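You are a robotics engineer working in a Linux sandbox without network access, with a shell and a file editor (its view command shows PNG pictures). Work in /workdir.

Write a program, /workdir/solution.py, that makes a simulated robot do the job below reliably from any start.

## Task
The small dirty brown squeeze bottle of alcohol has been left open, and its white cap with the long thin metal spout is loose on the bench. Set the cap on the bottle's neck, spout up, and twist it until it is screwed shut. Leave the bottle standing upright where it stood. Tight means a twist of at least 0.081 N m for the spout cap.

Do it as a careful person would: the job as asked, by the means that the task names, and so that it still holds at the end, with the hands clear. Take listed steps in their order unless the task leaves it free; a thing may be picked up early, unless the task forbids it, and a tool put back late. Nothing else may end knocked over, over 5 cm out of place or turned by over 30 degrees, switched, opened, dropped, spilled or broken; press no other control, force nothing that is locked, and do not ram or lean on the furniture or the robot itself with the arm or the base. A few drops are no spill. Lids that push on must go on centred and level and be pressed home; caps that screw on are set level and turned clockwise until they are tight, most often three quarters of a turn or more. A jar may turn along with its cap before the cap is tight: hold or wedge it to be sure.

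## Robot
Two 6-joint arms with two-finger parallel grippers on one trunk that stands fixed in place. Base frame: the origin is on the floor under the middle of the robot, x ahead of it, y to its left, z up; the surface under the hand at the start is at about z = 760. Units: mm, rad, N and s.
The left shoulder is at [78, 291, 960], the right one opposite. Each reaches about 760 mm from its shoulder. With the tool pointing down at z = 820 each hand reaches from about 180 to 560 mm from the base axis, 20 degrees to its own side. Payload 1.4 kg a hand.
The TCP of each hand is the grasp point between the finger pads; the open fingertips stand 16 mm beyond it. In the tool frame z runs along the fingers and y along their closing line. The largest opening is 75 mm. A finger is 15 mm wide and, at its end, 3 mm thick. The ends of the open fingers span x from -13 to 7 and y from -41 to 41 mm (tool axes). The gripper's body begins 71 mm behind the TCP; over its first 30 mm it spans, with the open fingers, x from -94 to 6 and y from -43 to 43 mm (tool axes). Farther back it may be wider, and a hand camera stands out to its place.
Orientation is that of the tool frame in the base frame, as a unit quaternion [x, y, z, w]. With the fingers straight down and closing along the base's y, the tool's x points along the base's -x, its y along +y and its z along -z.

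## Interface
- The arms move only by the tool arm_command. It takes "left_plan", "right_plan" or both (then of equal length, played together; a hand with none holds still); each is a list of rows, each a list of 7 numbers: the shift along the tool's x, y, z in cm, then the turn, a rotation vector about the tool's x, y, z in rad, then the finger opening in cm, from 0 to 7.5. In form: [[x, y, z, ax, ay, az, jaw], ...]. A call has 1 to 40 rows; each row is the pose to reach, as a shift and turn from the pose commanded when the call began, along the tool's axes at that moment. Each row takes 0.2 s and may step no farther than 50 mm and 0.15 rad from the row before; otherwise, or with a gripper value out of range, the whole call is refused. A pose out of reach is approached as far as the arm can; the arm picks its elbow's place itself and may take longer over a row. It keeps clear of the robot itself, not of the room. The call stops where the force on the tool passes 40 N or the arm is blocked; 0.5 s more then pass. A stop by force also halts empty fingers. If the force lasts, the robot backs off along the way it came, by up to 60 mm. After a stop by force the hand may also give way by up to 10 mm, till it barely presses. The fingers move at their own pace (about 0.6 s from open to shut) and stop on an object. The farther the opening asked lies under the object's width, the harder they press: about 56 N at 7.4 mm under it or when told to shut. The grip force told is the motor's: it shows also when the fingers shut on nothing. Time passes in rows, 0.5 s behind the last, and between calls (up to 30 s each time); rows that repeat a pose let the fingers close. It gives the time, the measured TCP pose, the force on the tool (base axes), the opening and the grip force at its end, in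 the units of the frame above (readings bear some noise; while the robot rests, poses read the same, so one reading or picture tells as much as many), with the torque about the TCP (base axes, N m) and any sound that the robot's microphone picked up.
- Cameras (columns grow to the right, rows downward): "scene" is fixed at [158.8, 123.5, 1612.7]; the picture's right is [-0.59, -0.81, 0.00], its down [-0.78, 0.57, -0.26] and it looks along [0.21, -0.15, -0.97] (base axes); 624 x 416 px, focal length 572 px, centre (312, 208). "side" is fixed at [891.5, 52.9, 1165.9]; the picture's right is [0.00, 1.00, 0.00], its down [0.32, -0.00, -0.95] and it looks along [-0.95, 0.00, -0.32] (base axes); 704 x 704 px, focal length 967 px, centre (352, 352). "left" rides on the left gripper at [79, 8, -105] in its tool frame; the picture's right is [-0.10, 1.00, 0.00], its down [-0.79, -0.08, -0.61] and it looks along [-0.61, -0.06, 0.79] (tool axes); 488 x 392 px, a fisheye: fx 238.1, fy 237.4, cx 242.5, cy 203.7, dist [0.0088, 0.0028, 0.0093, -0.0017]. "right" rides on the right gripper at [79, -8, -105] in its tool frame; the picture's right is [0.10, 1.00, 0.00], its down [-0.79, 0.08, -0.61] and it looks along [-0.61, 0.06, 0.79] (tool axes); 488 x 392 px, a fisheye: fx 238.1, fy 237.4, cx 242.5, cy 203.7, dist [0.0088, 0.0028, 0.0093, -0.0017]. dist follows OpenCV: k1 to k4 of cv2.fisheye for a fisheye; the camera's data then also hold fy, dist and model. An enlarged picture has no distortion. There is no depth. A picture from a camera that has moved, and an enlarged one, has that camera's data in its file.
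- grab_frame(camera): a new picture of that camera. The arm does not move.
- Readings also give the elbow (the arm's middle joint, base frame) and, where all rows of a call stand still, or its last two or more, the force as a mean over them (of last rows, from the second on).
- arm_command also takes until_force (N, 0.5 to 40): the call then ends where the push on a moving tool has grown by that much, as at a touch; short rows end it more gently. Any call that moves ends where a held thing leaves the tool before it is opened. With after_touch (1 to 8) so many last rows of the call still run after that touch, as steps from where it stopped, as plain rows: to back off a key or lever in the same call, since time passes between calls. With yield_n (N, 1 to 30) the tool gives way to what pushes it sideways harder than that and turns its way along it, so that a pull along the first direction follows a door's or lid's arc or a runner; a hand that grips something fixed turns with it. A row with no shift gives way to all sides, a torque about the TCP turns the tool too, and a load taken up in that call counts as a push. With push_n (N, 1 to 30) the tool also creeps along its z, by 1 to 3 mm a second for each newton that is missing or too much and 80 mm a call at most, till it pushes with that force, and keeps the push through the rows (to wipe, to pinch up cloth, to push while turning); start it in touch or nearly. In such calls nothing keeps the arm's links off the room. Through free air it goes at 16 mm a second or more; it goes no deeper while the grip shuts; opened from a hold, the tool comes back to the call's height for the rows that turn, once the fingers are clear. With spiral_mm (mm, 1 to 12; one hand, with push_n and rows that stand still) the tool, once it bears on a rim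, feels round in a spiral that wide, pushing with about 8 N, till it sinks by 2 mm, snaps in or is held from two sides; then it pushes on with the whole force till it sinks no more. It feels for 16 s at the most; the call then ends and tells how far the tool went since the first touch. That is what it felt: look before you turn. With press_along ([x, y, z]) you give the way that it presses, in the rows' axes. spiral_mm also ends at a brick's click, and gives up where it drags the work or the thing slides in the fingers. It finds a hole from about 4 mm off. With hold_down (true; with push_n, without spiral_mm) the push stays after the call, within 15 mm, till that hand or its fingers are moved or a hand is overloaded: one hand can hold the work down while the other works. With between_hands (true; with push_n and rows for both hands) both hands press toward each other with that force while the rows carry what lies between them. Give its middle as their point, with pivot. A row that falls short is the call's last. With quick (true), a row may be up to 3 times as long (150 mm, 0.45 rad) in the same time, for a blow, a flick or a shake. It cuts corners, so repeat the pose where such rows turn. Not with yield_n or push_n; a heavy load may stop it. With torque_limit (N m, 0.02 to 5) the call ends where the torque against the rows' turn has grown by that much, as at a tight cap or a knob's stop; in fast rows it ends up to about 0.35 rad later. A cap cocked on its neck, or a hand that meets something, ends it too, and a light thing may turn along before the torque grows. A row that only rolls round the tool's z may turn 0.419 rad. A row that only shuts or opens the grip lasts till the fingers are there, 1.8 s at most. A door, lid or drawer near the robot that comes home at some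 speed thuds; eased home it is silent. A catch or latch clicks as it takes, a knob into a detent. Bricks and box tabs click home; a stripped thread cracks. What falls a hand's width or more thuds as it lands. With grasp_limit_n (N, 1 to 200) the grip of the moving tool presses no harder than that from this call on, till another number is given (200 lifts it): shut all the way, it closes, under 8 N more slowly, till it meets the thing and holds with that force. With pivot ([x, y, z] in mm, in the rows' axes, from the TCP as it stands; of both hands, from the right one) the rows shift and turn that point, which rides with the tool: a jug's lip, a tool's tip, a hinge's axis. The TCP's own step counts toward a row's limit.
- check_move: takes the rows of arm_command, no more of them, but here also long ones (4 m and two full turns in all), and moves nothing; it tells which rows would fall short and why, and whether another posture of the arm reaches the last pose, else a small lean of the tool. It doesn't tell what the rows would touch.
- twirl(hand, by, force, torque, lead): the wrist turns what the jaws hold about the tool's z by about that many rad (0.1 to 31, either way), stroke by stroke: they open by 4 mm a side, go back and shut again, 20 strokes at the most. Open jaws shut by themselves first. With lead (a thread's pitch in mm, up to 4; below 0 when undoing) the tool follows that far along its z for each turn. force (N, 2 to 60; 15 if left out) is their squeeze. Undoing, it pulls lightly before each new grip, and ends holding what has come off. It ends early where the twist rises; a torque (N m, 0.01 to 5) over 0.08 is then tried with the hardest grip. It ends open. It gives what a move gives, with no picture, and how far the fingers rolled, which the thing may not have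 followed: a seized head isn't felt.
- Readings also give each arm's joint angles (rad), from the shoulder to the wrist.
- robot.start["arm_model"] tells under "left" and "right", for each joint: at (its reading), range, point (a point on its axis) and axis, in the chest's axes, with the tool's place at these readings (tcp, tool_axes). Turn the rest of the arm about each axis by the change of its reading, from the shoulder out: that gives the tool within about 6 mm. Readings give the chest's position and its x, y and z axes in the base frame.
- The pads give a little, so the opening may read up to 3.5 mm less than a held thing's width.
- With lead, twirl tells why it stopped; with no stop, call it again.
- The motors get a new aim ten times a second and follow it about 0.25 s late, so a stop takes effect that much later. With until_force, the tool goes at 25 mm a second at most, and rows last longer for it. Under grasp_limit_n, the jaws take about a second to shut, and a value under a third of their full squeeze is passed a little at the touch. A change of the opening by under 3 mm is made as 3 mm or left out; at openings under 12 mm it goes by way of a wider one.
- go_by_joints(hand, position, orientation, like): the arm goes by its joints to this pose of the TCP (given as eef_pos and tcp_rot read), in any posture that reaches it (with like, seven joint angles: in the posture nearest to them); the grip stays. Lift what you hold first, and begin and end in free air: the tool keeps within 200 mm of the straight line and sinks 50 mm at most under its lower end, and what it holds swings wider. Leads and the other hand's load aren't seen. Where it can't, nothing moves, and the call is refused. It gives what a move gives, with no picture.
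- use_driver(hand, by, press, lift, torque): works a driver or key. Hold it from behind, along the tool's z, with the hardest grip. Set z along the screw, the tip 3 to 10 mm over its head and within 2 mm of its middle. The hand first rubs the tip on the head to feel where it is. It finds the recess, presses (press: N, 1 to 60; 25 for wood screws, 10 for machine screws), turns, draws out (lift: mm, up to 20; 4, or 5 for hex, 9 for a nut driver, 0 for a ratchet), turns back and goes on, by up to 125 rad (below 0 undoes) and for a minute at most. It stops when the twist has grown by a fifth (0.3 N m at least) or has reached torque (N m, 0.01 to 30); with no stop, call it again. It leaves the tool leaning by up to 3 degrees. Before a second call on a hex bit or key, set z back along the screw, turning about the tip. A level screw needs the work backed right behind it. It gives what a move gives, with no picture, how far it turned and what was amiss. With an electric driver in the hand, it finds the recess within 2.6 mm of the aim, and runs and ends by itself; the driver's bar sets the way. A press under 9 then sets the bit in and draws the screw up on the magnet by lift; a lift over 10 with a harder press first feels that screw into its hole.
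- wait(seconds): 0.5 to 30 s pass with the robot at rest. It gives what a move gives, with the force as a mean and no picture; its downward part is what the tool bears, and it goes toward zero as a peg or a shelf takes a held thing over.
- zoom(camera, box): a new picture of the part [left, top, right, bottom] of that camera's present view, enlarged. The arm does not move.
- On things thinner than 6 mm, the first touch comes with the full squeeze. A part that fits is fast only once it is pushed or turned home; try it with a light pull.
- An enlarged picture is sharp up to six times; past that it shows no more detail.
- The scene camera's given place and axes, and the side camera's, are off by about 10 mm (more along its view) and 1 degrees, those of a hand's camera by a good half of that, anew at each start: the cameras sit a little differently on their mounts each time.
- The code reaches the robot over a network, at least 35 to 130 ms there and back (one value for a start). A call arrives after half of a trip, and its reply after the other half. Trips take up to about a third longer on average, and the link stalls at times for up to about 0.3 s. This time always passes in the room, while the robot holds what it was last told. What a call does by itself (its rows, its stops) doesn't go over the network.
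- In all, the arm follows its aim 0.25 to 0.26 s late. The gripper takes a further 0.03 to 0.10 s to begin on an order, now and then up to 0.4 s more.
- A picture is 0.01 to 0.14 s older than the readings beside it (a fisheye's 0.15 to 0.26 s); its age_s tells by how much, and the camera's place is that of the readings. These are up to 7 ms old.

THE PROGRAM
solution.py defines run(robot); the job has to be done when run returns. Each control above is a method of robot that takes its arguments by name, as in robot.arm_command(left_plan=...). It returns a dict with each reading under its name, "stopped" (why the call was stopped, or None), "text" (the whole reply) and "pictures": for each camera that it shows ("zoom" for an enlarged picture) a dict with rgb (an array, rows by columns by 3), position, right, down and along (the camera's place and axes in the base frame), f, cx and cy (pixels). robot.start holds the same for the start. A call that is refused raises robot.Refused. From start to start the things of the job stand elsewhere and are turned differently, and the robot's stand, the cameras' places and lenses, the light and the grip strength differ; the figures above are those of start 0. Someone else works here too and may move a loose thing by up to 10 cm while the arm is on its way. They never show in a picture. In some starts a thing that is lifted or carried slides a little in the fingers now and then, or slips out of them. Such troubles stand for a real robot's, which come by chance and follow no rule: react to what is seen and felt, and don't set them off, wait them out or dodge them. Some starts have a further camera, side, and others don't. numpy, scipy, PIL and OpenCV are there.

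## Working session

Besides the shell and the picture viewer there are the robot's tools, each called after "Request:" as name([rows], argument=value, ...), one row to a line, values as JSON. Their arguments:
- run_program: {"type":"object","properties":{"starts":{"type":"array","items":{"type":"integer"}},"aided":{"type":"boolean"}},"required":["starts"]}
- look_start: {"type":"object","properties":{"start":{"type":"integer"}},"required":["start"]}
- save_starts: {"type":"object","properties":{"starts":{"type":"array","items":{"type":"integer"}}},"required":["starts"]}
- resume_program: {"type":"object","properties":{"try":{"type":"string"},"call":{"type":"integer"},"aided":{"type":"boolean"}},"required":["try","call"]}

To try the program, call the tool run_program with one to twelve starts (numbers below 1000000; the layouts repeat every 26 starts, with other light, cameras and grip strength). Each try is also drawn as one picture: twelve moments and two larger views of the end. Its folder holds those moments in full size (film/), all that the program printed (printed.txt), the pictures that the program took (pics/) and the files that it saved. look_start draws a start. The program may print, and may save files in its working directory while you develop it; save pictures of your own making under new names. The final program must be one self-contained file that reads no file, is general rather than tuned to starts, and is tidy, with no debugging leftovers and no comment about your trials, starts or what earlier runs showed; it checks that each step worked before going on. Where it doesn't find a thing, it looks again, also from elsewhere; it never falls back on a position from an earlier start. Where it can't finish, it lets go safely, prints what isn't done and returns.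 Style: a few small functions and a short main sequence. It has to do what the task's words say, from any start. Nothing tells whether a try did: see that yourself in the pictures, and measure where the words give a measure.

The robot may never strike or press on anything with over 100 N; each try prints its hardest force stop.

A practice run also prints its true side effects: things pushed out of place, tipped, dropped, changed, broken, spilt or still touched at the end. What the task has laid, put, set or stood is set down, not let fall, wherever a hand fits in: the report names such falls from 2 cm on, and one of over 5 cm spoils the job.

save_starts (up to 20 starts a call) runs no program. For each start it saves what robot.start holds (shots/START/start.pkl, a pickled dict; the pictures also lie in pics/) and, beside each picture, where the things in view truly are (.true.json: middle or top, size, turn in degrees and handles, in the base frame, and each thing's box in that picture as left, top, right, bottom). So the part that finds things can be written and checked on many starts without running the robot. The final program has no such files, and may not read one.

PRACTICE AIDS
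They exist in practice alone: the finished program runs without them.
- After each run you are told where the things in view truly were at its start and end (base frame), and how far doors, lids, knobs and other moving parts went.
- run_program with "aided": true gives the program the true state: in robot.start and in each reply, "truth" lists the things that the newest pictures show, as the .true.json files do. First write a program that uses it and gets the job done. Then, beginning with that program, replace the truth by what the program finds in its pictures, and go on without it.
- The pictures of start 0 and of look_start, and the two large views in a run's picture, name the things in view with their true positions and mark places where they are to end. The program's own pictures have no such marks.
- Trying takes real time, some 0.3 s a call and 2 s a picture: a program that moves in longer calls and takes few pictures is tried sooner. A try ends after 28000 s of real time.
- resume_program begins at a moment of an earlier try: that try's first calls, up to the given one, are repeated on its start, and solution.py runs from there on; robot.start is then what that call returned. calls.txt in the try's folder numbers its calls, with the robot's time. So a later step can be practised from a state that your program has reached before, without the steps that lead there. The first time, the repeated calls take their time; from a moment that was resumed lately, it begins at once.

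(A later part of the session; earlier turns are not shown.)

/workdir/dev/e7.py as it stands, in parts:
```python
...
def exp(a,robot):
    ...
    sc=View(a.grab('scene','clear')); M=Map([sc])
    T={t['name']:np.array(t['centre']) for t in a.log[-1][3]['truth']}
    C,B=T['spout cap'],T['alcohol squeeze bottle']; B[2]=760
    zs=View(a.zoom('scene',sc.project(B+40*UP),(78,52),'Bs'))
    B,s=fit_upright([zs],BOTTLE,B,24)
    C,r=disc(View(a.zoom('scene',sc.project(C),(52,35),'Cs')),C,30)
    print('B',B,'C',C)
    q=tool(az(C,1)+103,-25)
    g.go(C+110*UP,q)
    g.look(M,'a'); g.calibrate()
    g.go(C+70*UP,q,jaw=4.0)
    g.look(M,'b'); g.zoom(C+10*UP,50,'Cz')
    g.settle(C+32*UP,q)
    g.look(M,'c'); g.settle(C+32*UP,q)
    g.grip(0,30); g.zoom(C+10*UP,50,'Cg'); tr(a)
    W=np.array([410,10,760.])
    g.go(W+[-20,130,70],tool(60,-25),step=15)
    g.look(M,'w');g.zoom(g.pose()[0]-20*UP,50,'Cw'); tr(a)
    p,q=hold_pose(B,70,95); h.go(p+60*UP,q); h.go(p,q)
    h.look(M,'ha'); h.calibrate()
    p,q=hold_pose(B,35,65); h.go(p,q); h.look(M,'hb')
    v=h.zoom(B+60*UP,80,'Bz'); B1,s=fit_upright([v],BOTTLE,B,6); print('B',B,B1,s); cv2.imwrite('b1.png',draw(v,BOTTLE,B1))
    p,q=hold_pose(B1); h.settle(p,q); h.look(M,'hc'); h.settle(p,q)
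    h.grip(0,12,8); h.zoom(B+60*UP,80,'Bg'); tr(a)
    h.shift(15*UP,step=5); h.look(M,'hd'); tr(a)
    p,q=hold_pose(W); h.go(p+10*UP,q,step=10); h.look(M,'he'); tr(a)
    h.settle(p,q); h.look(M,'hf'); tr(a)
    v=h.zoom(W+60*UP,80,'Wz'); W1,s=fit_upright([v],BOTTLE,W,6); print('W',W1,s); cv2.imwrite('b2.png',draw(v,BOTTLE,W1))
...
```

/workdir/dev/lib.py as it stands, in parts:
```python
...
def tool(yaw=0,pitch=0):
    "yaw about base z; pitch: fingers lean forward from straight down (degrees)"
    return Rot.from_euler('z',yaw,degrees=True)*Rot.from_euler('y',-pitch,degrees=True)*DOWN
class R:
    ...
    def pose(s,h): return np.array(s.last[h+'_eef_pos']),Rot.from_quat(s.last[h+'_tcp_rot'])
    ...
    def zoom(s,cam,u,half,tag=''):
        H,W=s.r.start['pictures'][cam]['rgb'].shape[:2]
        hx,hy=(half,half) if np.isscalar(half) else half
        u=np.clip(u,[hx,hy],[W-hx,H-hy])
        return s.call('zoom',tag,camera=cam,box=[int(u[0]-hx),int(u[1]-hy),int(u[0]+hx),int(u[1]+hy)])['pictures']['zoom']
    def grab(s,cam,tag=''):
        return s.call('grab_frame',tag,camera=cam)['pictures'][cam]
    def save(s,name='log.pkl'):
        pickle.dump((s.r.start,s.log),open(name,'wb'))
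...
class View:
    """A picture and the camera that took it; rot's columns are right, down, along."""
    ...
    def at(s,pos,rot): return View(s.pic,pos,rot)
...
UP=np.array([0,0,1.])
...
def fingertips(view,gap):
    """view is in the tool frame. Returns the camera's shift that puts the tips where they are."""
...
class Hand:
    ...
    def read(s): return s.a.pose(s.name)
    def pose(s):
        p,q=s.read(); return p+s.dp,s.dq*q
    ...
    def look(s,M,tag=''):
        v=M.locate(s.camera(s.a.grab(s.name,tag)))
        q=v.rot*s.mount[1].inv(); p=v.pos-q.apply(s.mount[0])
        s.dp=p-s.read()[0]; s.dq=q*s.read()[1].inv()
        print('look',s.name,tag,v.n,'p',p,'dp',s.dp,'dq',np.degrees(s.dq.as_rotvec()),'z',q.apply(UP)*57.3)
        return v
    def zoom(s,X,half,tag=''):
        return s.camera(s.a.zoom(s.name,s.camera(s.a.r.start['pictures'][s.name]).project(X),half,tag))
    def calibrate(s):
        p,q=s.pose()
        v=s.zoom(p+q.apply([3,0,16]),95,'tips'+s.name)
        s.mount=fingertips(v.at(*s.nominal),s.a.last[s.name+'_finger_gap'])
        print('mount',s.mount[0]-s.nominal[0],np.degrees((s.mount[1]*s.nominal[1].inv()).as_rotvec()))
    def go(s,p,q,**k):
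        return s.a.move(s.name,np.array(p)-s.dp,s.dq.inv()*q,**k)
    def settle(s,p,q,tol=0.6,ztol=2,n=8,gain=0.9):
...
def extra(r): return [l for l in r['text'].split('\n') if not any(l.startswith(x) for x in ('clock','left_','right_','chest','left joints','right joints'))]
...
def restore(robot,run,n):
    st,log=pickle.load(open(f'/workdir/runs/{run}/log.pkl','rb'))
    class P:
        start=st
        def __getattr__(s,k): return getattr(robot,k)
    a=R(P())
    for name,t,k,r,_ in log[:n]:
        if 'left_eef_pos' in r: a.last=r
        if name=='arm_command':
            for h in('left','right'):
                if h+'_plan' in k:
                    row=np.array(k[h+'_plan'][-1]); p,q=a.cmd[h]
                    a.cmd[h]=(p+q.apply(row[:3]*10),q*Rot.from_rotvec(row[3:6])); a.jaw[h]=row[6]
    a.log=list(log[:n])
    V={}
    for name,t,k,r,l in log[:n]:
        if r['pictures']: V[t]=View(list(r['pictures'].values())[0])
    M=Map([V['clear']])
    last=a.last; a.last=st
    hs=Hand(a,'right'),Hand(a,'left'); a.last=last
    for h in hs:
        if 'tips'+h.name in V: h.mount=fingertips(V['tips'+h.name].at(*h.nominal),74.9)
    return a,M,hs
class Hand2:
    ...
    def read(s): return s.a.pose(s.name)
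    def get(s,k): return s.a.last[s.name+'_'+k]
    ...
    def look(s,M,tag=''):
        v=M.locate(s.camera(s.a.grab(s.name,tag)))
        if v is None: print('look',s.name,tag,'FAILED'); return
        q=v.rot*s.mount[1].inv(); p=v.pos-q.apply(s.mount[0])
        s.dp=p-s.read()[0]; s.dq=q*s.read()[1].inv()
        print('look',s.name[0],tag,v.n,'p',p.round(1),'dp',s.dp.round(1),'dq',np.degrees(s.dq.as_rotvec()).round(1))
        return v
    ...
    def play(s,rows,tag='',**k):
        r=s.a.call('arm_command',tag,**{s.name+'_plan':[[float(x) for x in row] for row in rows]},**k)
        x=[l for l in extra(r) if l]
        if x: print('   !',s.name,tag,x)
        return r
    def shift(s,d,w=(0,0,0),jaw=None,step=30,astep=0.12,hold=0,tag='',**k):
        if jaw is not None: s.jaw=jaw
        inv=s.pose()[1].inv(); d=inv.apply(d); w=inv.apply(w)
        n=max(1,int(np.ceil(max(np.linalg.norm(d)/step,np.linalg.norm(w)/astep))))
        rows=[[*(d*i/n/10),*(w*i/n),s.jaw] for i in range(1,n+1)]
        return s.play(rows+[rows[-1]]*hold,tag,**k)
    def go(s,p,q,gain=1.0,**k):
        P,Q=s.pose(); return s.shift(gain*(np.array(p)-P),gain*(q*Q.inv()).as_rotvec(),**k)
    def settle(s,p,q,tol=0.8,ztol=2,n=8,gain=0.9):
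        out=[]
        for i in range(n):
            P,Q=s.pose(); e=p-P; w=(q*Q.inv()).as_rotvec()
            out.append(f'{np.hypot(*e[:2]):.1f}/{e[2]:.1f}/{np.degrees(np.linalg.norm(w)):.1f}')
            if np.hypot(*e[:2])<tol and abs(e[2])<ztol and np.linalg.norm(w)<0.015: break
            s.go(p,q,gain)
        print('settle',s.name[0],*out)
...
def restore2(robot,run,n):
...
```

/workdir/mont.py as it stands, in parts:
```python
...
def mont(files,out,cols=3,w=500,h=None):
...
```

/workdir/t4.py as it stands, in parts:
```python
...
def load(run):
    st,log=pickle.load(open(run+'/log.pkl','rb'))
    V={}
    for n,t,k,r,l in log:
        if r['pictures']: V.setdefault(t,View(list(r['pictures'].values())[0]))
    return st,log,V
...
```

View /workdir/v/m.png

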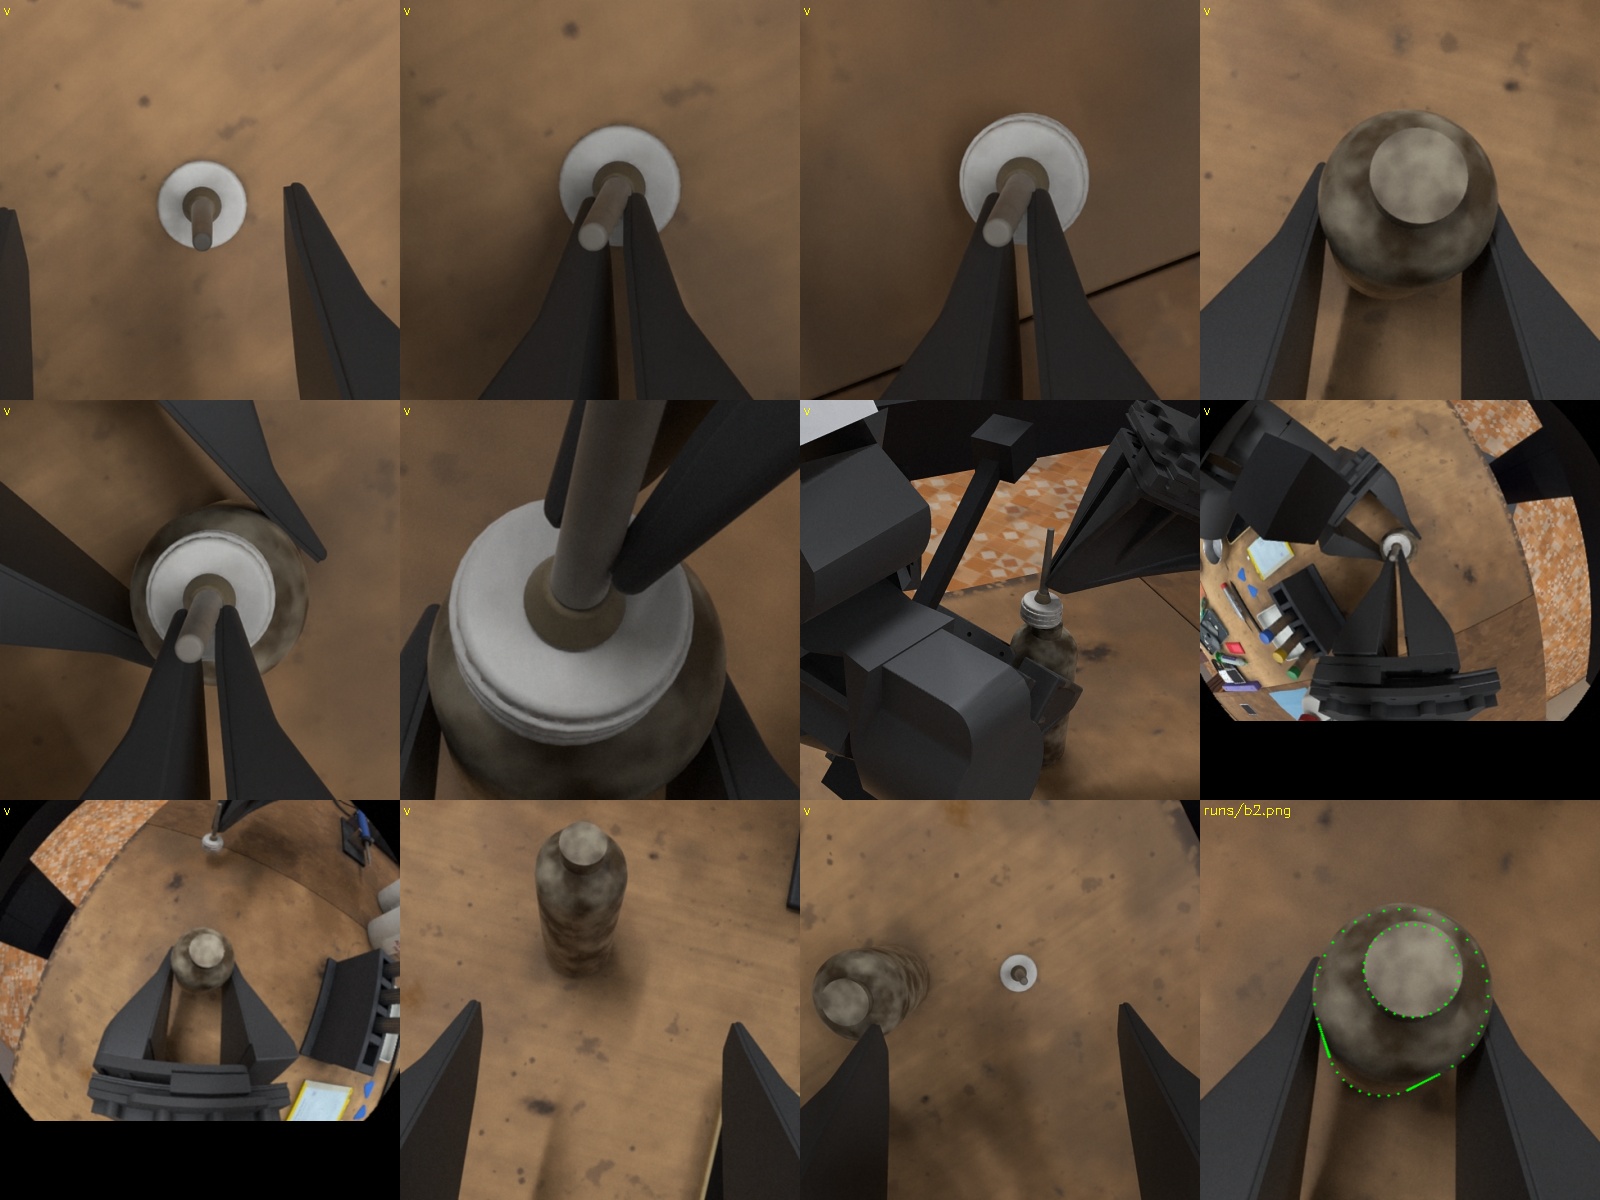

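```bash
cd /workdir; python3 - <<'E'
import re
s=open('dev/hand2.py').read()
s=s.replace('''    def calibrate(s):
        p,q=s.pose()
        v=s.zoom(p+q.apply([3,0,16]),95,'tips'+s.name)
        s.mount=fingertips(v.at(*s.nominal),s.get('finger_gap'))
        print('mount',s.mount[0]-s.nominal[0])
''','''    def tips(s):
        p,q=s.pose()
        return s.zoom(p+q.apply([3,0,16]),95,'tips'+s.name).at(*s.nominal)
    def calibrate(s,other):
        v=s.tips(); v.rgb=np.maximum(v.rgb,other.rgb)
        s.mount=fingertips(v,s.get('finger_gap'))
        print('mount',s.mount[0]-s.nominal[0],np.degrees((s.mount[1]*s.nominal[1].inv()).as_rotvec()))
''')
s=s.replace('''        if r['pictures']: V[t]=View(list(r['pictures'].values())[0])
''','''        if r['pictures']:
            v=View(list(r['pictures'].values())[0])
            if t.startswith('tips') and t in V: v.rgb=np.maximum(v.rgb,V[t].rgb)
            V[t]=v
''')
open('dev/hand2.py','w').write(s)
s=open('dev/e7.py').read()
s=s.replace("""    g.go(C+110*UP,q)
    g.look(M,'a'); g.calibrate()""","""    g.go(C+[-20,110,120],q); o=g.tips()
    g.go(C+120*UP,q)
    g.calibrate(o); g.look(M,'a')""")
s=s.replace("""h.go(p+60*UP,q); h.go(p,q)
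    h.look(M,'ha'); h.calibrate()""","""h.go(p+60*UP,q); o=h.tips(); h.go(p,q)
    h.calibrate(o); h.look(M,'ha')""")
open('dev/e7.py','w').write(s)
E
cat dev/base.py dev/loc.py dev/kin.py dev/hand.py dev/hand2.py > dev/lib.py; cat dev/lib.py dev/e7.py > solution.py
cat > sheet.py <<'E'
import pickle,cv2,sys,os
from mont import mont
run=sys.argv[1]; cols=int(sys.argv[2]); size=sys.argv[3]; tags=sys.argv[4:]
st,log=pickle.load(open(f'runs/{run}/log.pkl','rb'))
os.makedirs('v/x',exist_ok=True); fs=[]
for i,(n,t,k,r,_) in enumerate(log):
    if t in tags and r['pictures']:
        f=f'v/x/{i+1}_{t}.png'; cv2.imwrite(f,list(r['pictures'].values())[0]['rgb'][:,:,::-1]); fs.append(f)
os.system(f'python3 mont.py v/m.png {cols} {size} '+' '.join(fs)); print(fs)
E
cat mont.py
```

```text
import sys,cv2,numpy as np
def mont(files,out,cols=3,w=500,h=None):
    ims=[]
    h=h or w
    for f in files:
        im=cv2.imread(f) if isinstance(f,str) else f
        s=min(w/im.shape[1],h/im.shape[0])
        im=cv2.resize(im,None,fx=s,fy=s,interpolation=cv2.INTER_AREA if s<1 else cv2.INTER_CUBIC)
        c=np.zeros((h,w,3),np.uint8); c[:im.shape[0],:im.shape[1]]=im[:h,:w]
        if isinstance(f,str): cv2.putText(c,'/'.join(f.split('/')[-3::2]),(3,14),0,0.45,(0,255,255),1)
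        ims.append(c)
    while len(ims)%cols: ims.append(np.zeros((h,w,3),np.uint8))
    cv2.imwrite(out,np.vstack([np.hstack(ims[i:i+cols]) for i in range(0,len(ims),cols)]))
if __name__=='__main__':
    w=sys.argv[3].split('x')
    mont(sys.argv[4:],sys.argv[1],int(sys.argv[2]),int(w[0]),int(w[-1]))
```

Request:
run_program(starts=[1], aided=true)

```text
start 1: the program ran to its end; ended at 62 s after 62 calls; force stops 0; side effects: alcohol bottle is still touched; bottle wall is still touched; alcohol bottle/cap is still touched; picture: runs/012_start1/film.png
truly, at the start (base frame, mm): alcohol squeeze bottle middle [415.0, -72.0, 802.0], turned 49.0 degrees; spout cap middle [360.0, -40.0, 782.0], turned 90.0 degrees; bottle side middle [424.0, -61.0, 797.0], slid to -0.0 (shut 0.0, open 5.0); flat screwdriver middle [547.0, 48.0, 822.0], turned 90.0 degrees; three-wing screwdriver middle [547.0, 72.0, 822.0], turned 90.0 degrees; star screwdriver middle [547.0, 24.0, 822.0], turned 90.0 degrees; screwdriver rack middle [545.0, 35.0, 794.0], turned 90.0 degrees; customer phone middle [585.0, -245.0, 764.0], turned 92.0 degrees; customer phone middle [582.0, -158.0, 764.0], turned 88.0 degrees; bit case lid middle [581.0, -365.0, 780.0], turned to -0.0 degrees (shut 0.0, open 110.0); bit case middle [580.0, -365.0, 769.0], turned 90.0 degrees; bottle cap middle [610.0, 165.0, 872.0], turned 30.0 degrees; replacement battery middle [585.0, -70.0, 762.0], turned 93.0 degrees; alcohol refill bottle middle [610.0, 165.0, 817.0], turned 30.0 degrees; jar lid middle [675.0, -340.0, 832.0], turned 100.0 degrees; solder reel middle [560.0, -470.0, 774.0], turned 110.0 degrees
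truly, at the end (base frame, mm): alcohol squeeze bottle middle [398.0, 9.0, 802.0], turned 60.0 degrees; spout cap middle [397.0, 5.0, 879.0], turned 89.0 degrees; bottle side middle [405.0, 21.0, 797.0], slid to 1.1 (shut 0.0, open 5.0); screwdriver rack middle [545.0, 35.0, 794.0], turned 90.0 degrees; star screwdriver middle [547.0, 24.0, 822.0], turned 90.0 degrees; flat screwdriver middle [547.0, 48.0, 822.0], turned 90.0 degrees; three-wing screwdriver middle [547.0, 72.0, 822.0], turned 90.0 degrees; replacement battery middle [585.0, -70.0, 762.0], turned 93.0 degrees; customer phone middle [582.0, -158.0, 764.0], turned 88.0 degrees; parts tray middle [640.0, 55.0, 767.0], turned 90.0 degrees; alcohol refill bottle middle [610.0, 165.0, 817.0], turned 30.0 degrees; bottle cap middle [610.0, 165.0, 872.0], turned 30.0 degrees; opening pick middle [666.0, -37.0, 761.0], turned -160.0 degrees; opening pick middle [671.0, -71.0, 761.0], turned 130.0 degrees; nylon spudger middle [708.0, -9.0, 762.0], turned 93.0 degrees; customer phone middle [585.0, -245.0, 764.0], turned 92.0 degrees
truly, parts that move: bottle side slides from 0 (shut) to 5 (open) mm: -0 at the start, -0 to 1.1 on the way, 1.1 at the end; bit case lid turns from 0 (shut) to 110 (open) degrees: -0 at the start, -0 to -0 on the way, -0 at the end
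 [ 0.06 -0.   -0.09]
look l a 302 p [391.8 -33.8 879.9] dp [19.5  6.  -1.5] dq [3.4 1.9 7.1]
look l b 273 p [374.5 -42.3 833.1] dp [19.   6.2 -1.4] dq [3.9 2.2 7.3]
settle l 3.8/-41.1/0.7 2.7/-5.0/0.3 1.9/-0.9/0.3 0.8/-0.5/0.4 0.5/1.1/0.3
look l c 213 p [370.3 -41.5 790.5] dp [18.1  5.  -1.8] dq [3.8 2.3 6.9]
settle l 2.0/1.5/0.7 2.0/2.7/0.4 2.2/2.8/0.4 1.4/3.7/0.2 3.5/3.3/1.0 0.6/1.1/0.4
grip l 3.3 31.6
   TRUTH alc [415.0, -72.0, 802.0] yaw 49.0 tilt 0 z [760.0, 844.0] | side -0.0 | spo [360.0, -40.0, 783.0] yaw 89.0 tilt 1 z [760.0, 805.0]
look l w 238 p [410.5 135.1 819.9] dp [18.9  3.9 -0.2] dq [3.1 2.9 6.6]
   TRUTH alc [415.0, -72.0, 802.0] yaw 49.0 tilt 0 z [760.0, 844.0] | side -0.0 | spo [398.0, 134.0, 812.0] yaw 95.0 tilt 2 z [790.0, 835.0]
mount [-4.81 -1.01 11.48] [ 0.06  0.   -0.09]
look r ha 253 p [ 452.1 -145.4  858.7] dp [12.7 -4.7  3.6] dq [-0.1 -0.2 -0.7]
look r hb 230 p [ 432.4 -105.8  825. ] dp [12.3 -4.8  3.2] dq [-0.2 -0.1 -0.7]
B [426.69 -72.44 760.  ] [427.34 -72.78 760.  ] 0.37337902
settle r 28.4/-13.0/0.4 2.7/-1.5/0.2 1.0/0.3/0.4 0.4/0.5/0.3
look r hc 211 p [428.3 -77.8 811.2] dp [12.7 -4.8  2.9] dq [-0.3 -0.1 -0.8]
settle r 0.1/0.8/0.3
grip r 33.7 14.2
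   TRUTH alc [416.0, -71.0, 802.0] yaw 49.0 tilt 0 z [760.0, 844.0] | side 1.0 | spo [398.0, 134.0, 813.0] yaw 94.0 tilt 2 z [790.0, 836.0]
look r hd 239 p [425.7 -77.1 815.3] dp [12.4 -4.5  2.2] dq [-0.3  0.  -0.8]
   TRUTH alc [413.0, -72.0, 807.0] yaw 49.0 tilt 1 z [764.0, 849.0] | side 1.0 | spo [398.0, 134.0, 813.0] yaw 94.0 tilt 2 z [790.0, 836.0]
look r he 251 p [413.1   5.1 830.8] dp [13.4 -4.   1.5] dq [-0.6 -0.2 -0.8]
   TRUTH alc [400.0, 9.0, 822.0] yaw 60.0 tilt 1 z [780.0, 864.0] | side 1.0 | spo [399.0, 134.0, 813.0] yaw 94.0 tilt 2 z [791.0, 836.0]
settle r 1.4/-18.8/0.8 1.1/-4.5/0.6 0.3/0.5/0.4
look r hf 238 p [412.    5.1 811.4] dp [13.4 -4.1  1.4] dq [-0.5 -0.1 -0.7]
   TRUTH alc [398.0, 9.0, 803.0] yaw 60.0 tilt 1 z [761.0, 845.0] | side 1.0 | spo [399.0, 134.0, 813.0] yaw 94.0 tilt 2 z [791.0, 836.0]
W [410.81   8.44 760.  ] 0.39777204
look l ga 244 p [400.8  97.4 900. ] dp [18.8  5.9 -0.2] dq [3.2 2.4 6.9]
look l gb 294 p [402.4   9.3 910. ] dp [19.   5.8 -0.4] dq [3.4 2.3 7.1]
settle l 8.5/-20.0/1.7 3.2/-1.8/0.7 3.1/-1.3/0.3 2.2/-1.2/0.3 0.5/1.1/0.2
look l gc 275 p [409.5   5.7 888.5] dp [17.5  3.6 -0.8] dq [3.5 2.4 6.8]
   TRUTH alc [398.0, 9.0, 802.0] yaw 60.0 tilt 1 z [760.0, 845.0] | side 1.1 | spo [397.0, 5.0, 879.0] yaw 89.0 tilt 1 z [857.0, 902.0]
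62
```

```bash
cd /workdir; head -3 runs/012_start1/printed.txt; python3 sheet.py 012_start1 3 520 Cg Gz Hz side tipsleft
```

```text
B [426.69 -72.44 760.  ] C [371.51 -39.93 760.  ]
mount [-0.78  1.24  6.96] [ 0.06 -0.   -0.09]
look l a 302 p [391.8 -33.8 879.9] dp [19.5  6.  -1.5] dq [3.4 1.9 7.1]
['v/x/7_tipsleft.png', 'v/x/9_tipsleft.png', 'v/x/25_Cg.png', 'v/x/60_Gz.png', 'v/x/61_Hz.png', 'v/x/62_side.png']
```

View /workdir/v/m.png

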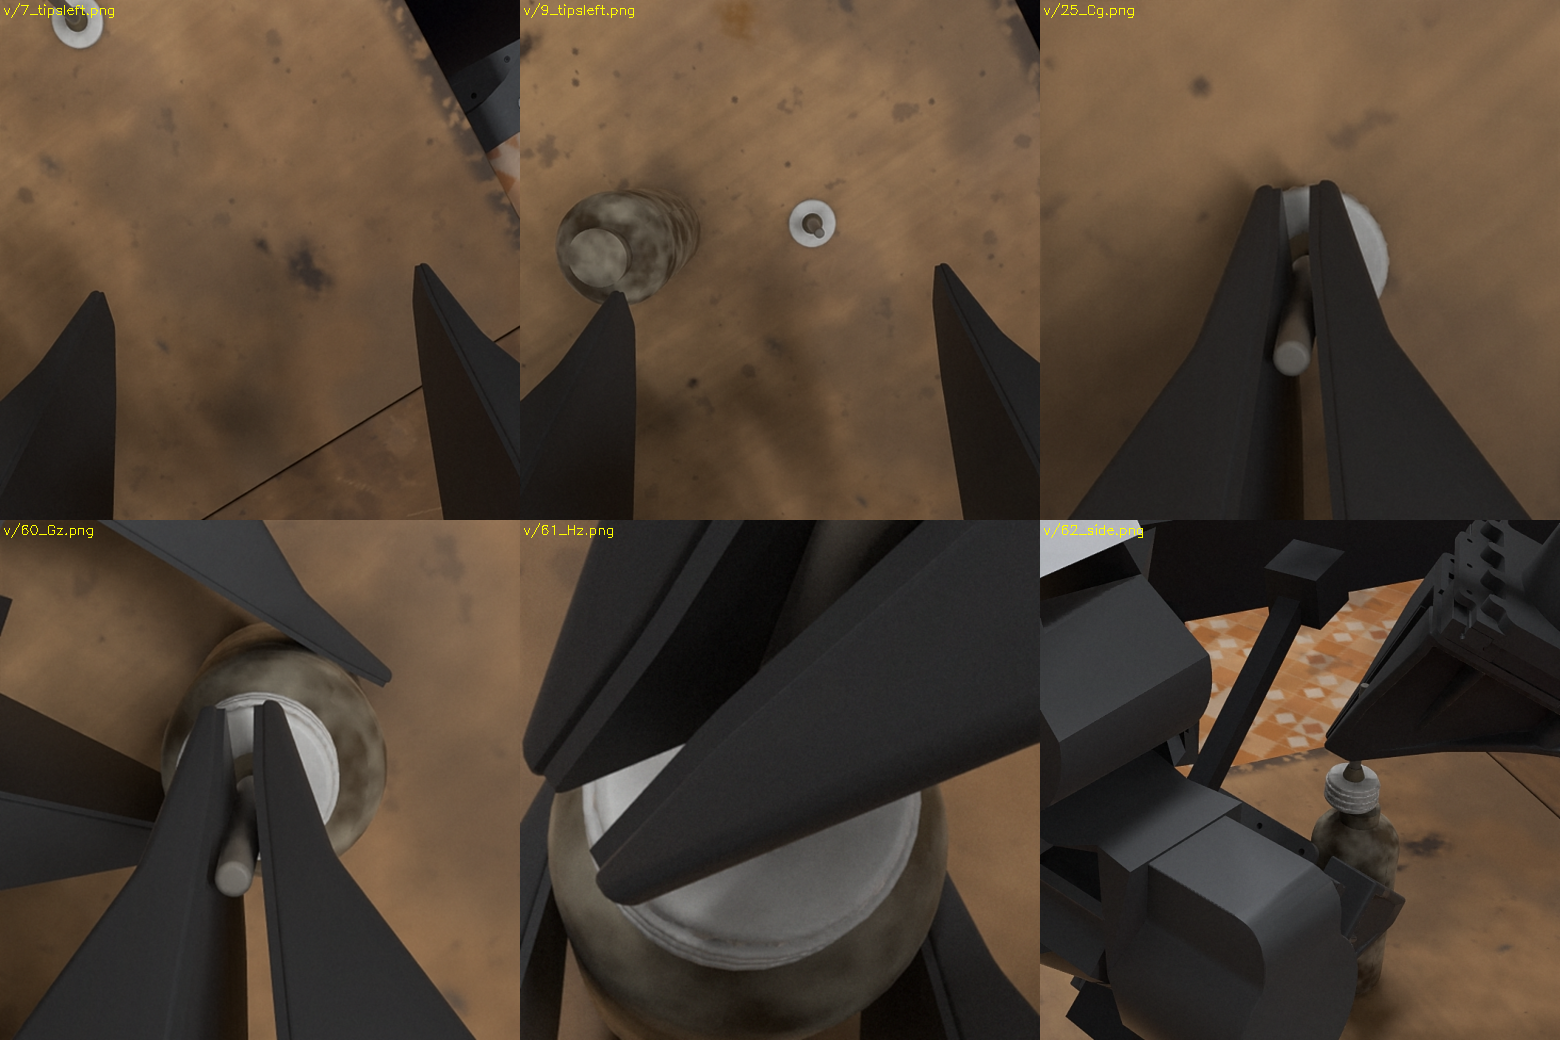

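```bash
cd /workdir; cat >> dev/hand2.py <<'E'
def arc(g,centre,deg,n,jaw,dz=0):
    P,Q=g.pose(); inv=Q.inv(); rows=[]
    for i in range(1,n+1):
        w=UP*np.radians(deg)*i/n
        d=Rot.from_rotvec(w).apply(P-centre)-(P-centre)+UP*dz*i/n
        rows.append([*inv.apply(d)/10,*inv.apply(w),jaw])
    return rows
def yaw_of(q):
    y=q.apply([0,1,0]); return np.degrees(np.arctan2(y[1],y[0]))-90
def tr2(a):
    T={t['name']:t for t in a.log[-1][3]['truth']}
    c,b=T.get('spout cap'),T.get('alcohol squeeze bottle')
    f=lambda t:'-' if t is None else f"{[int(x) for x in t['centre']]} y{t['yaw']:.0f} t{t['tilt']} z{t['foot_top_z'][0]:.0f}"
    return 'cap '+f(c)+' bot '+f(b)
E
cat dev/base.py dev/loc.py dev/kin.py dev/hand.py dev/hand2.py > dev/lib.py
cat > dev/e8.py <<'E'
def run(robot):
    a,M,(h,g)=restore2(robot,'012_start1',62)
    try: exp(a,M,h,g)
    finally: a.save()
def exp(a,M,h,g):
    h.look(M); g.look(M)
    W=np.array([410.8,8.4,760]); q=tool(68,-25)
    g.settle(W+128*UP,q); g.look(M); g.settle(W+126*UP,q)
    def st(t):
        P,Q=g.pose(); print(t,(P-W).round(1),f'{yaw_of(Q):.1f}',g.get('contact_force'),g.get('torque'),g.get('finger_gap'),'R',h.get('contact_force'),h.get('torque')[2],tr2(a))
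    for i in range(9):
        g.shift((W-g.pose()[0])*[.5,.5,0]-2*UP); st('d')
    a.grab('left'); st('pic')
    for i in range(16):
        g.play(arc(g,W,-28,5,0)); a.grab('left','s'); st(f'{i} end')
        g.play([[0]*6+[1.4]]*2+arc(g,W,28,4,1.4)); g.jaw=1.4
        g.settle(W+116*UP,q,tol=1.2,ztol=4,n=3); st('  back')
        g.play([[0]*7]*3,grasp_limit_n=40); g.jaw=0
E
cat dev/lib.py dev/e8.py > solution.py
```

```text
(no output)
```

Request:
resume_program(try="012_start1", call=62, aided=true)

```text
start 1: the program ran to its end; ended at 206 s after 137 calls; force stops 1, the hardest at 40 N; side effects: alcohol bottle is still touched; bottle wall is still touched; alcohol bottle/cap is still touched; picture: runs/013_start1/film.png
truly, at the start (base frame, mm): alcohol squeeze bottle middle [415.0, -72.0, 802.0], turned 49.0 degrees; spout cap middle [360.0, -40.0, 782.0], turned 90.0 degrees; bottle side middle [424.0, -61.0, 797.0], slid to -0.0 (shut 0.0, open 5.0); flat screwdriver middle [547.0, 48.0, 822.0], turned 90.0 degrees; three-wing screwdriver middle [547.0, 72.0, 822.0], turned 90.0 degrees; star screwdriver middle [547.0, 24.0, 822.0], turned 90.0 degrees; screwdriver rack middle [545.0, 35.0, 794.0], turned 90.0 degrees; customer phone middle [585.0, -245.0, 764.0], turned 92.0 degrees; customer phone middle [582.0, -158.0, 764.0], turned 88.0 degrees; bit case lid middle [581.0, -365.0, 780.0], turned to -0.0 degrees (shut 0.0, open 110.0); bit case middle [580.0, -365.0, 769.0], turned 90.0 degrees; bottle cap middle [610.0, 165.0, 872.0], turned 30.0 degrees; replacement battery middle [585.0, -70.0, 762.0], turned 93.0 degrees; alcohol refill bottle middle [610.0, 165.0, 817.0], turned 30.0 degrees; jar lid middle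 [675.0, -340.0, 832.0], turned 100.0 degrees; solder reel middle [560.0, -470.0, 774.0], turned 110.0 degrees
truly, at the end (base frame, mm): alcohol squeeze bottle middle [407.0, 20.0, 802.0], turned 55.0 degrees; spout cap middle [407.0, 20.0, 870.0], turned 76.0 degrees; bottle side middle [415.0, 31.0, 797.0], slid to 1.3 (shut 0.0, open 5.0); screwdriver rack middle [545.0, 35.0, 794.0], turned 90.0 degrees; star screwdriver middle [547.0, 24.0, 822.0], turned 90.0 degrees; flat screwdriver middle [547.0, 48.0, 822.0], turned 90.0 degrees; three-wing screwdriver middle [547.0, 72.0, 822.0], turned 90.0 degrees; replacement battery middle [585.0, -70.0, 762.0], turned 93.0 degrees; parts tray middle [640.0, 55.0, 767.0], turned 90.0 degrees; customer phone middle [582.0, -158.0, 764.0], turned 88.0 degrees; alcohol refill bottle middle [610.0, 165.0, 817.0], turned 30.0 degrees; bottle cap middle [610.0, 165.0, 872.0], turned 30.0 degrees; opening pick middle [666.0, -37.0, 761.0], turned -160.0 degrees; opening pick middle [671.0, -71.0, 761.0], turned 130.0 degrees; nylon spudger middle [708.0, -9.0, 762.0], turned 93.0 degrees; customer phone middle [585.0, -245.0, 764.0], turned 92.0 degrees
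truly, parts that move: bottle side slides from 0 (shut) to 5 (open) mm: -0 at the start, -0 to 1.3 on the way, 1.3 at the end; bit case lid turns from 0 (shut) to 110 (open) degrees: -0 at the start, -0 to -0 on the way, -0 at the end
 left  ['stops so far: 2, the hardest at 40 N']
12 end [  0.8   1.  120.9] 47.7 [-2.2, -5.9, 26.1] [-0.32, -0.3, -0.04] 4.6 R [-0.7, 2.1, -0.3] -0.07 cap [407, 18, 869] y38 t0 z847 bot [407, 18, 802] y55 t1 z760
   ! left  ['stops so far: 2, the hardest at 40 N']
   ! left  ['stops so far: 2, the hardest at 40 N']
   ! left  ['stops so far: 2, the hardest at 40 N']
   ! left  ['stops so far: 2, the hardest at 40 N']
settle l 0.7/-4.0/2.4 1.3/-1.7/2.1 1.6/0.1/1.1
  back [ -0.7  -0.9 117.2] 68.1 [-3.3, -4.9, 25.4] [-0.35, -0.19, -0.08] 14.5 R [0.9, 2.9, -0.6] 0.06 cap [407, 18, 869] y61 t1 z847 bot [407, 18, 802] y55 t0 z760
   ! left  ['stops so far: 2, the hardest at 40 N']
   ! left  ['stops so far: 2, the hardest at 40 N']
13 end [ -0.5   1.3 116.5] 47.1 [-1.7, -5.4, 25.4] [-0.43, -0.25, -0.01] 4.6 R [0.9, 3.2, -0.9] -0.11 cap [407, 19, 869] y41 t0 z847 bot [407, 19, 802] y55 t0 z760
   ! left  ['stops so far: 2, the hardest at 40 N']
   ! left  ['stops so far: 2, the hardest at 40 N']
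settle l 1.5/0.2/1.1 0.7/0.1/0.7
  back [ -0.7  -0.1 115.9] 67.6 [-3.1, -8.8, 26.4] [0.19, -0.48, -0.11] 14.3 R [2.0, 3.2, -0.3] 0.13 cap [408, 19, 869] y65 t1 z847 bot [407, 19, 802] y55 t0 z760
   ! left  ['stops so far: 2, the hardest at 40 N']
   ! left  ['stops so far: 2, the hardest at 40 N']
14 end [  0.5   2.  118.3] 47.8 [-1.5, -6.4, 27.6] [-0.33, -0.33, 0.0] 4.6 R [0.8, 3.9, -1.9] -0.03 cap [407, 20, 869] y45 t0 z847 bot [407, 19, 802] y55 t0 z760
   ! left  ['stops so far: 2, the hardest at 40 N']
   ! left  ['stops so far: 2, the hardest at 40 N']
   ! left  ['stops so far: 2, the hardest at 40 N']
   ! left  ['stops so far: 2, the hardest at 40 N']
settle l 1.6/-0.3/2.0 1.1/-0.2/1.5 1.0/0.0/1.4
  back [ -0.6  -0.3 116.1] 68.0 [-3.7, -4.9, 26.3] [-0.25, -0.23, -0.09] 14.3 R [0.7, 3.5, -1.4] 0.08 cap [408, 19, 869] y69 t1 z847 bot [407, 20, 802] y55 t0 z760
   ! left  ['stops so far: 2, the hardest at 40 N']
   ! left  ['stops so far: 2, the hardest at 40 N']
15 end [  0.   2. 116.] 47.1 [-2.4, -5.3, 26.3] [-0.39, -0.26, 0.02] 4.8 R [0.0, 3.6, -0.8] -0.07 cap [407, 20, 869] y49 t1 z847 bot [407, 20, 802] y55 t0 z760
   ! left  ['stops so far: 2, the hardest at 40 N']
   ! left  ['stops so far: 2, the hardest at 40 N']
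settle l 0.7/0.7/1.0 0.9/0.8/0.8
  back [ -0.9   0.2 115.2] 67.5 [-6.6, -6.0, 26.6] [0.12, -0.44, -0.12] 13.4 R [1.4, 3.4, -0.4] 0.08 cap [408, 20, 869] y72 t1 z847 bot [408, 20, 802] y55 t0 z760
   ! left  ['stops so far: 2, the hardest at 40 N']
```

```bash
cd /workdir; grep -v "stops so far: ., the hardest at 40 N'\]$" runs/013_start1/printed.txt | cut -c1-210 | head -42; grep "!" runs/013_start1/printed.txt | sort | uniq -c
```

```text
look r  121 p [411.5   5.3 811. ] dp [13.3 -4.1  1.4] dq [-0.6 -0.  -0.7]
look l  275 p [409.7  -1.4 906.7] dp [17.7 -3.5 17.4] dq [4.  2.9 2.3]
settle l 9.9/-18.7/17.8 6.8/-8.4/3.3 5.7/-7.5/2.0 5.3/-7.0/1.8 5.0/-6.7/1.7 4.7/-6.5/1.6 4.4/-5.9/1.6 4.1/-5.8/1.4
look l  189 p [412.6   5.2 897.4] dp [19.6 -2.8 21.3] dq [2.1 3.6 2. ]
settle l 3.7/-11.4/3.3 3.5/-10.9/3.3 3.6/-10.5/2.1 3.9/-9.7/1.9 3.7/-9.0/1.4 3.4/-8.7/1.5 3.0/-8.4/1.5 2.9/-7.0/1.3
d [  0.   -1.3 129.1] 68.1 [-5.1, -2.1, 27.4] [-0.15, 0.24, -0.07] 3.3 R [-1.3, -0.1, 0.7] 0.08 cap [399, 10, 870] y93 t0 z847 bot [399, 10, 802] y59 t0 z760
d [ -0.2  -1.1 128.3] 68.1 [-5.2, -1.8, 28.3] [-0.06, 0.27, -0.07] 3.3 R [-0.3, 0.2, 0.3] 0.07 cap [399, 10, 870] y93 t0 z847 bot [399, 10, 802] y59 t0 z760
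d [  0.1  -0.9 128.3] 67.9 [-6.3, -2.4, 28.5] [0.04, 0.26, 0.01] 3.3 R [-0.2, -0.7, 2.1] 0.02 cap [399, 10, 870] y93 t1 z847 bot [399, 10, 802] y59 t0 z760
d [  0.1  -0.3 127.8] 67.8 [-4.7, -3.6, 29.5] [0.07, 0.23, -0.02] 3.3 R [-0.8, -0.7, 1.3] 0.05 cap [399, 10, 870] y93 t1 z847 bot [399, 10, 802] y59 t0 z760
d [  0.3  -0.2 127.7] 67.9 [-5.4, -3.1, 29.4] [0.14, 0.23, -0.03] 3.3 R [0.5, 0.3, -0.1] 0.02 cap [399, 10, 870] y93 t1 z847 bot [399, 10, 802] y59 t0 z760
d [  0.5   0.  127.5] 67.7 [-6.2, -3.7, 30.7] [0.22, 0.19, -0.01] 3.3 R [-0.3, -0.1, 0.7] 0.05 cap [400, 10, 870] y93 t1 z847 bot [400, 10, 802] y59 t0 z760
d [  0.5   0.1 127.3] 67.7 [-5.8, -4.3, 31.7] [0.29, 0.18, 0.04] 3.3 R [0.0, 0.2, 0.2] 0.05 cap [400, 11, 870] y93 t1 z847 bot [400, 10, 802] y59 t0 z760
d [  0.7   0.4 127.2] 67.6 [-5.4, -4.2, 32.3] [0.31, 0.18, 0.0] 3.3 R [-0.2, 0.4, 1.4] 0.03 cap [400, 11, 870] y92 t1 z847 bot [400, 10, 802] y58 t0 z760
d [  0.9   0.6 127.1] 67.7 [-6.8, -3.0, 32.6] [0.39, 0.15, 0.0] 3.3 R [-0.4, -0.4, -0.2] 0.05 cap [400, 11, 870] y92 t1 z847 bot [400, 10, 802] y58 t0 z760
pic [  0.9   0.6 127.1] 67.7 [-6.8, -3.0, 32.6] [0.39, 0.15, 0.0] 3.3 R [-0.4, -0.4, -0.2] 0.05 cap [400, 11, 870] y92 t1 z847 bot [400, 10, 802] y58 t0 z760
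0 end [  3.3   2.3 124.6] 46.3 [-4.8, -3.8, 27.8] [-0.51, -0.11, 0.02] 3.3 R [-1.4, -0.6, -0.4] -0.03 cap [401, 11, 870] y74 t1 z847 bot [401, 10, 802] y58 t0 z760
   ! left  ['stops so far: 1, the hardest at 40 N', 'stopped in row 1 (left hand): the force on the tool passed its limit at 40 N (the readings are from after the stop); the commanded pose is now the measured o
settle l 1.4/-16.2/22.0 3.4/-13.7/4.4 4.8/-13.1/2.5
  back [  1.2  -4.8 128.5] 67.9 [1.0, 0.6, 12.8] [0.12, -0.07, -0.06] 14.1 R [0.2, 0.5, 0.9] 0.09 cap [402, 10, 870] y74 t1 z847 bot [401, 10, 802] y58 t1 z760
1 end [  1.6  -5.6 128.5] 43.4 [-5.8, 2.1, 10.3] [-0.16, -0.01, 0.01] 4.8 R [-0.5, 0.3, -0.2] -0.03 cap [401, 10, 869] y52 t0 z847 bot [401, 10, 802] y58 t0 z760
settle l 6.2/-12.7/2.3 6.0/-11.8/2.4 5.8/-11.3/2.3
  back [  2.6  -5.4 126.9] 68.0 [-1.9, 0.8, 20.5] [0.05, 0.07, -0.1] 14.1 R [0.3, -0.3, -0.9] 0.06 cap [401, 10, 870] y76 t0 z847 bot [401, 10, 802] y58 t0 z760
2 end [  2.6  -4.7 126.6] 44.5 [-3.4, 1.1, 18.5] [-0.27, -0.07, 0.05] 5.1 R [0.6, 0.3, 0.7] -0.05 cap [402, 10, 869] y53 t0 z847 bot [401, 10, 802] y58 t0 z760
settle l 5.1/-10.5/4.1 5.5/-10.0/3.5 5.5/-9.3/2.6
  back [  0.7  -5.3 125. ] 68.2 [-6.4, 1.9, 24.2] [-0.3, -0.05, -0.08] 13.6 R [0.8, -0.3, -1.0] 0.05 cap [403, 9, 869] y58 t1 z847 bot [402, 10, 802] y58 t0 z760
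3 end [  2.1  -4.1 123.8] 46.3 [0.0, -3.4, 25.1] [-0.22, -0.08, 0.0] 4.8 R [0.4, 0.2, -0.3] -0.08 cap [402, 10, 869] y39 t0 z847 bot [402, 10, 802] y58 t0 z760
settle l 4.9/-8.3/1.0 3.8/-5.4/1.0 3.8/-4.0/1.0
  back [ -0.3  -2.5 119.1] 68.1 [-7.1, -3.5, 27.6] [0.08, -0.3, -0.06] 13.2 R [1.6, 0.6, -0.7] 0.07 cap [404, 10, 869] y60 t1 z847 bot [403, 10, 802] y57 t1 z760
4 end [  3.8  -1.5 123.3] 48.2 [-3.2, -3.7, 25.7] [-0.38, -0.22, 0.08] 4.8 R [0.9, 0.5, -0.3] -0.02 cap [404, 11, 869] y40 t1 z847 bot [403, 11, 802] y57 t0 z760
settle l 1.7/-5.6/3.6 2.5/-3.6/3.2 2.9/-3.3/1.1
  back [ -0.3  -2.  118.2] 68.3 [-6.1, -1.1, 28.4] [-0.38, -0.11, -0.1] 13.4 R [0.8, 0.5, -0.5] 0.08 cap [405, 11, 869] y62 t1 z847 bot [404, 11, 802] y57 t0 z760
5 end [  2.8  -1.  118.5] 47.4 [-3.8, -4.3, 27.4] [-0.47, -0.12, 0.04] 4.6 R [0.6, 1.5, -0.4] -0.12 cap [404, 11, 869] y41 t0 z847 bot [404, 11, 802] y57 t0 z760
settle l 1.6/-2.1/1.6 1.3/-2.0/0.6 1.3/-1.9/0.5
  back [  0.8  -0.9 117.8] 68.1 [-6.0, -6.0, 31.2] [0.11, -0.38, -0.11] 14.3 R [0.2, 1.5, -0.2] 0.07 cap [406, 12, 869] y62 t1 z847 bot [405, 12, 802] y57 t0 z760
6 end [  4.8   0.8 118.4] 48.3 [-5.0, -4.3, 28.1] [-0.46, -0.27, 0.03] 4.6 R [-0.2, 2.5, -0.8] -0.05 cap [406, 13, 869] y42 t1 z847 bot [406, 12, 802] y57 t0 z760
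settle l 1.9/-2.0/3.1 1.6/-1.9/2.6 1.8/-1.8/0.8
  back [  1.7  -0.7 117.7] 68.2 [-3.9, -2.0, 32.0] [-0.39, -0.12, -0.06] 13.2 R [1.2, 1.0, -0.4] 0.0 cap [407, 12, 869] y65 t1 z847 bot [406, 12, 802] y57 t0 z760
7 end [  4.   -0.4 118. ] 47.6 [-3.2, -1.7, 31.0] [-0.42, -0.3, -0.04] 4.6 R [1.5, 0.7, -0.2] -0.08 cap [406, 12, 869] y43 t0 z847 bot [406, 12, 802] y57 t0 z760
   ! left  ['stops so far: 2, the hardest at 40 N', 'stopped in row 1 (left hand): the arm was blocked; the commanded pose is now the measured one']
settle l 6.2/-16.4/20.3 8.0/-13.5/4.2 8.2/-13.0/2.9
  back [  2.3  -7.5 127.8] 67.7 [0.5, -1.8, 12.7] [0.14, -0.12, -0.06] 14.5 R [0.3, -0.7, -0.7] 0.07 cap [407, 12, 869] y50 t0 z847 bot [407, 12, 802] y56 t0 z760
8 end [  2.5  -6.8 127.9] 44.4 [-5.1, 1.1, 10.8] [-0.25, 0.0, 0.04] 3.3 R [0.4, 0.4, -0.5] -0.03 cap [406, 12, 869] y27 t1 z847 bot [407, 13, 802] y56 t0 z760
      1    ! left  ['stops so far: 1, the hardest at 40 N', 'stopped in row 1 (left hand): the force on the tool passed its limit at 40 N (the readings are from after the stop); the commanded pose is now the measured one']
     41    ! left  ['stops so far: 1, the hardest at 40 N']
      1    ! left  ['stops so far: 2, the hardest at 40 N', 'stopped in row 1 (left hand): the arm was blocked; the commanded pose is now the measured one']
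     48    ! left  ['stops so far: 2, the hardest at 40 N']
```

View /workdir/runs/013_start1/film.png

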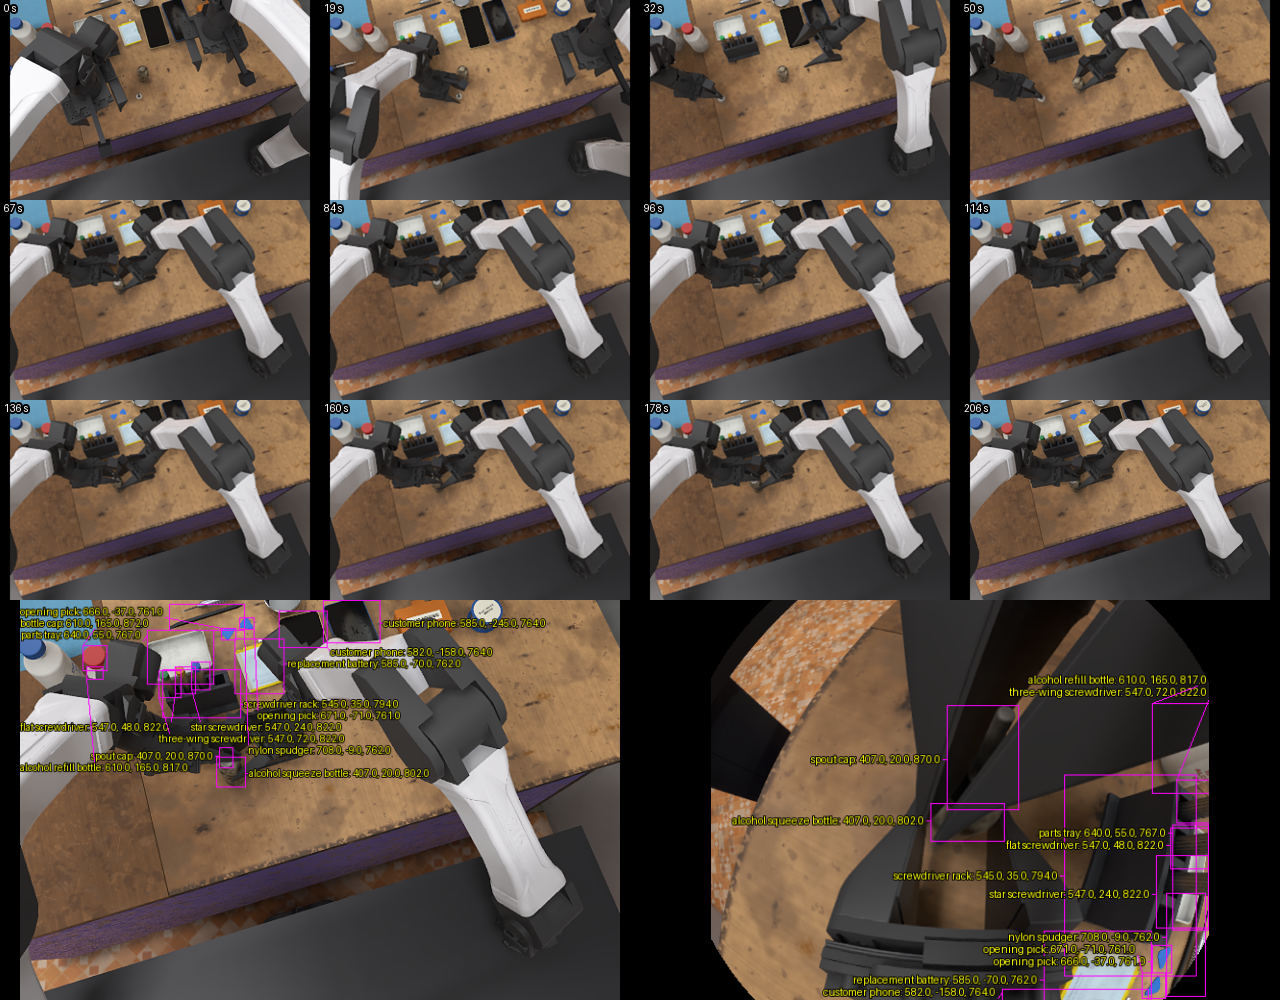

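```bash
cd /workdir; python3 - <<'E'
s=open('dev/hand2.py').read()
s=s.replace("if t.startswith('tips') and t in V: v.rgb=np.maximum(v.rgb,V[t].rgb)","if t.startswith('tips') and t in V: v=View({**v.pic,'rgb':np.maximum(v.rgb,V[t].rgb)})")
s=s.replace("x=[l for l in extra(r) if l]","x=[l[:110] for l in extra(r) if l and not l.startswith('stops so far')]")
open('dev/hand2.py','w').write(s)
s=open('dev/e8.py').read()
s=s.replace("g.play(arc(g,W,-28,5,0)); a.grab('left','s');","g.play(arc(g,W,-28,5,0));").replace("    a.grab('left'); st('pic')\n","").replace("range(9)","range(7)")
s=s.replace("g.settle(W+116*UP,q,tol=1.2,ztol=4,n=3); st('  back')","g.settle(W+122*UP,q,tol=1.2,ztol=2,n=4); st('  back') if i<3 else 0")
open('dev/e8.py','w').write(s)
E
cat dev/base.py dev/loc.py dev/kin.py dev/hand.py dev/hand2.py > dev/lib.py; cat dev/lib.py dev/e8.py > solution.py
```

```text
(no output)
```

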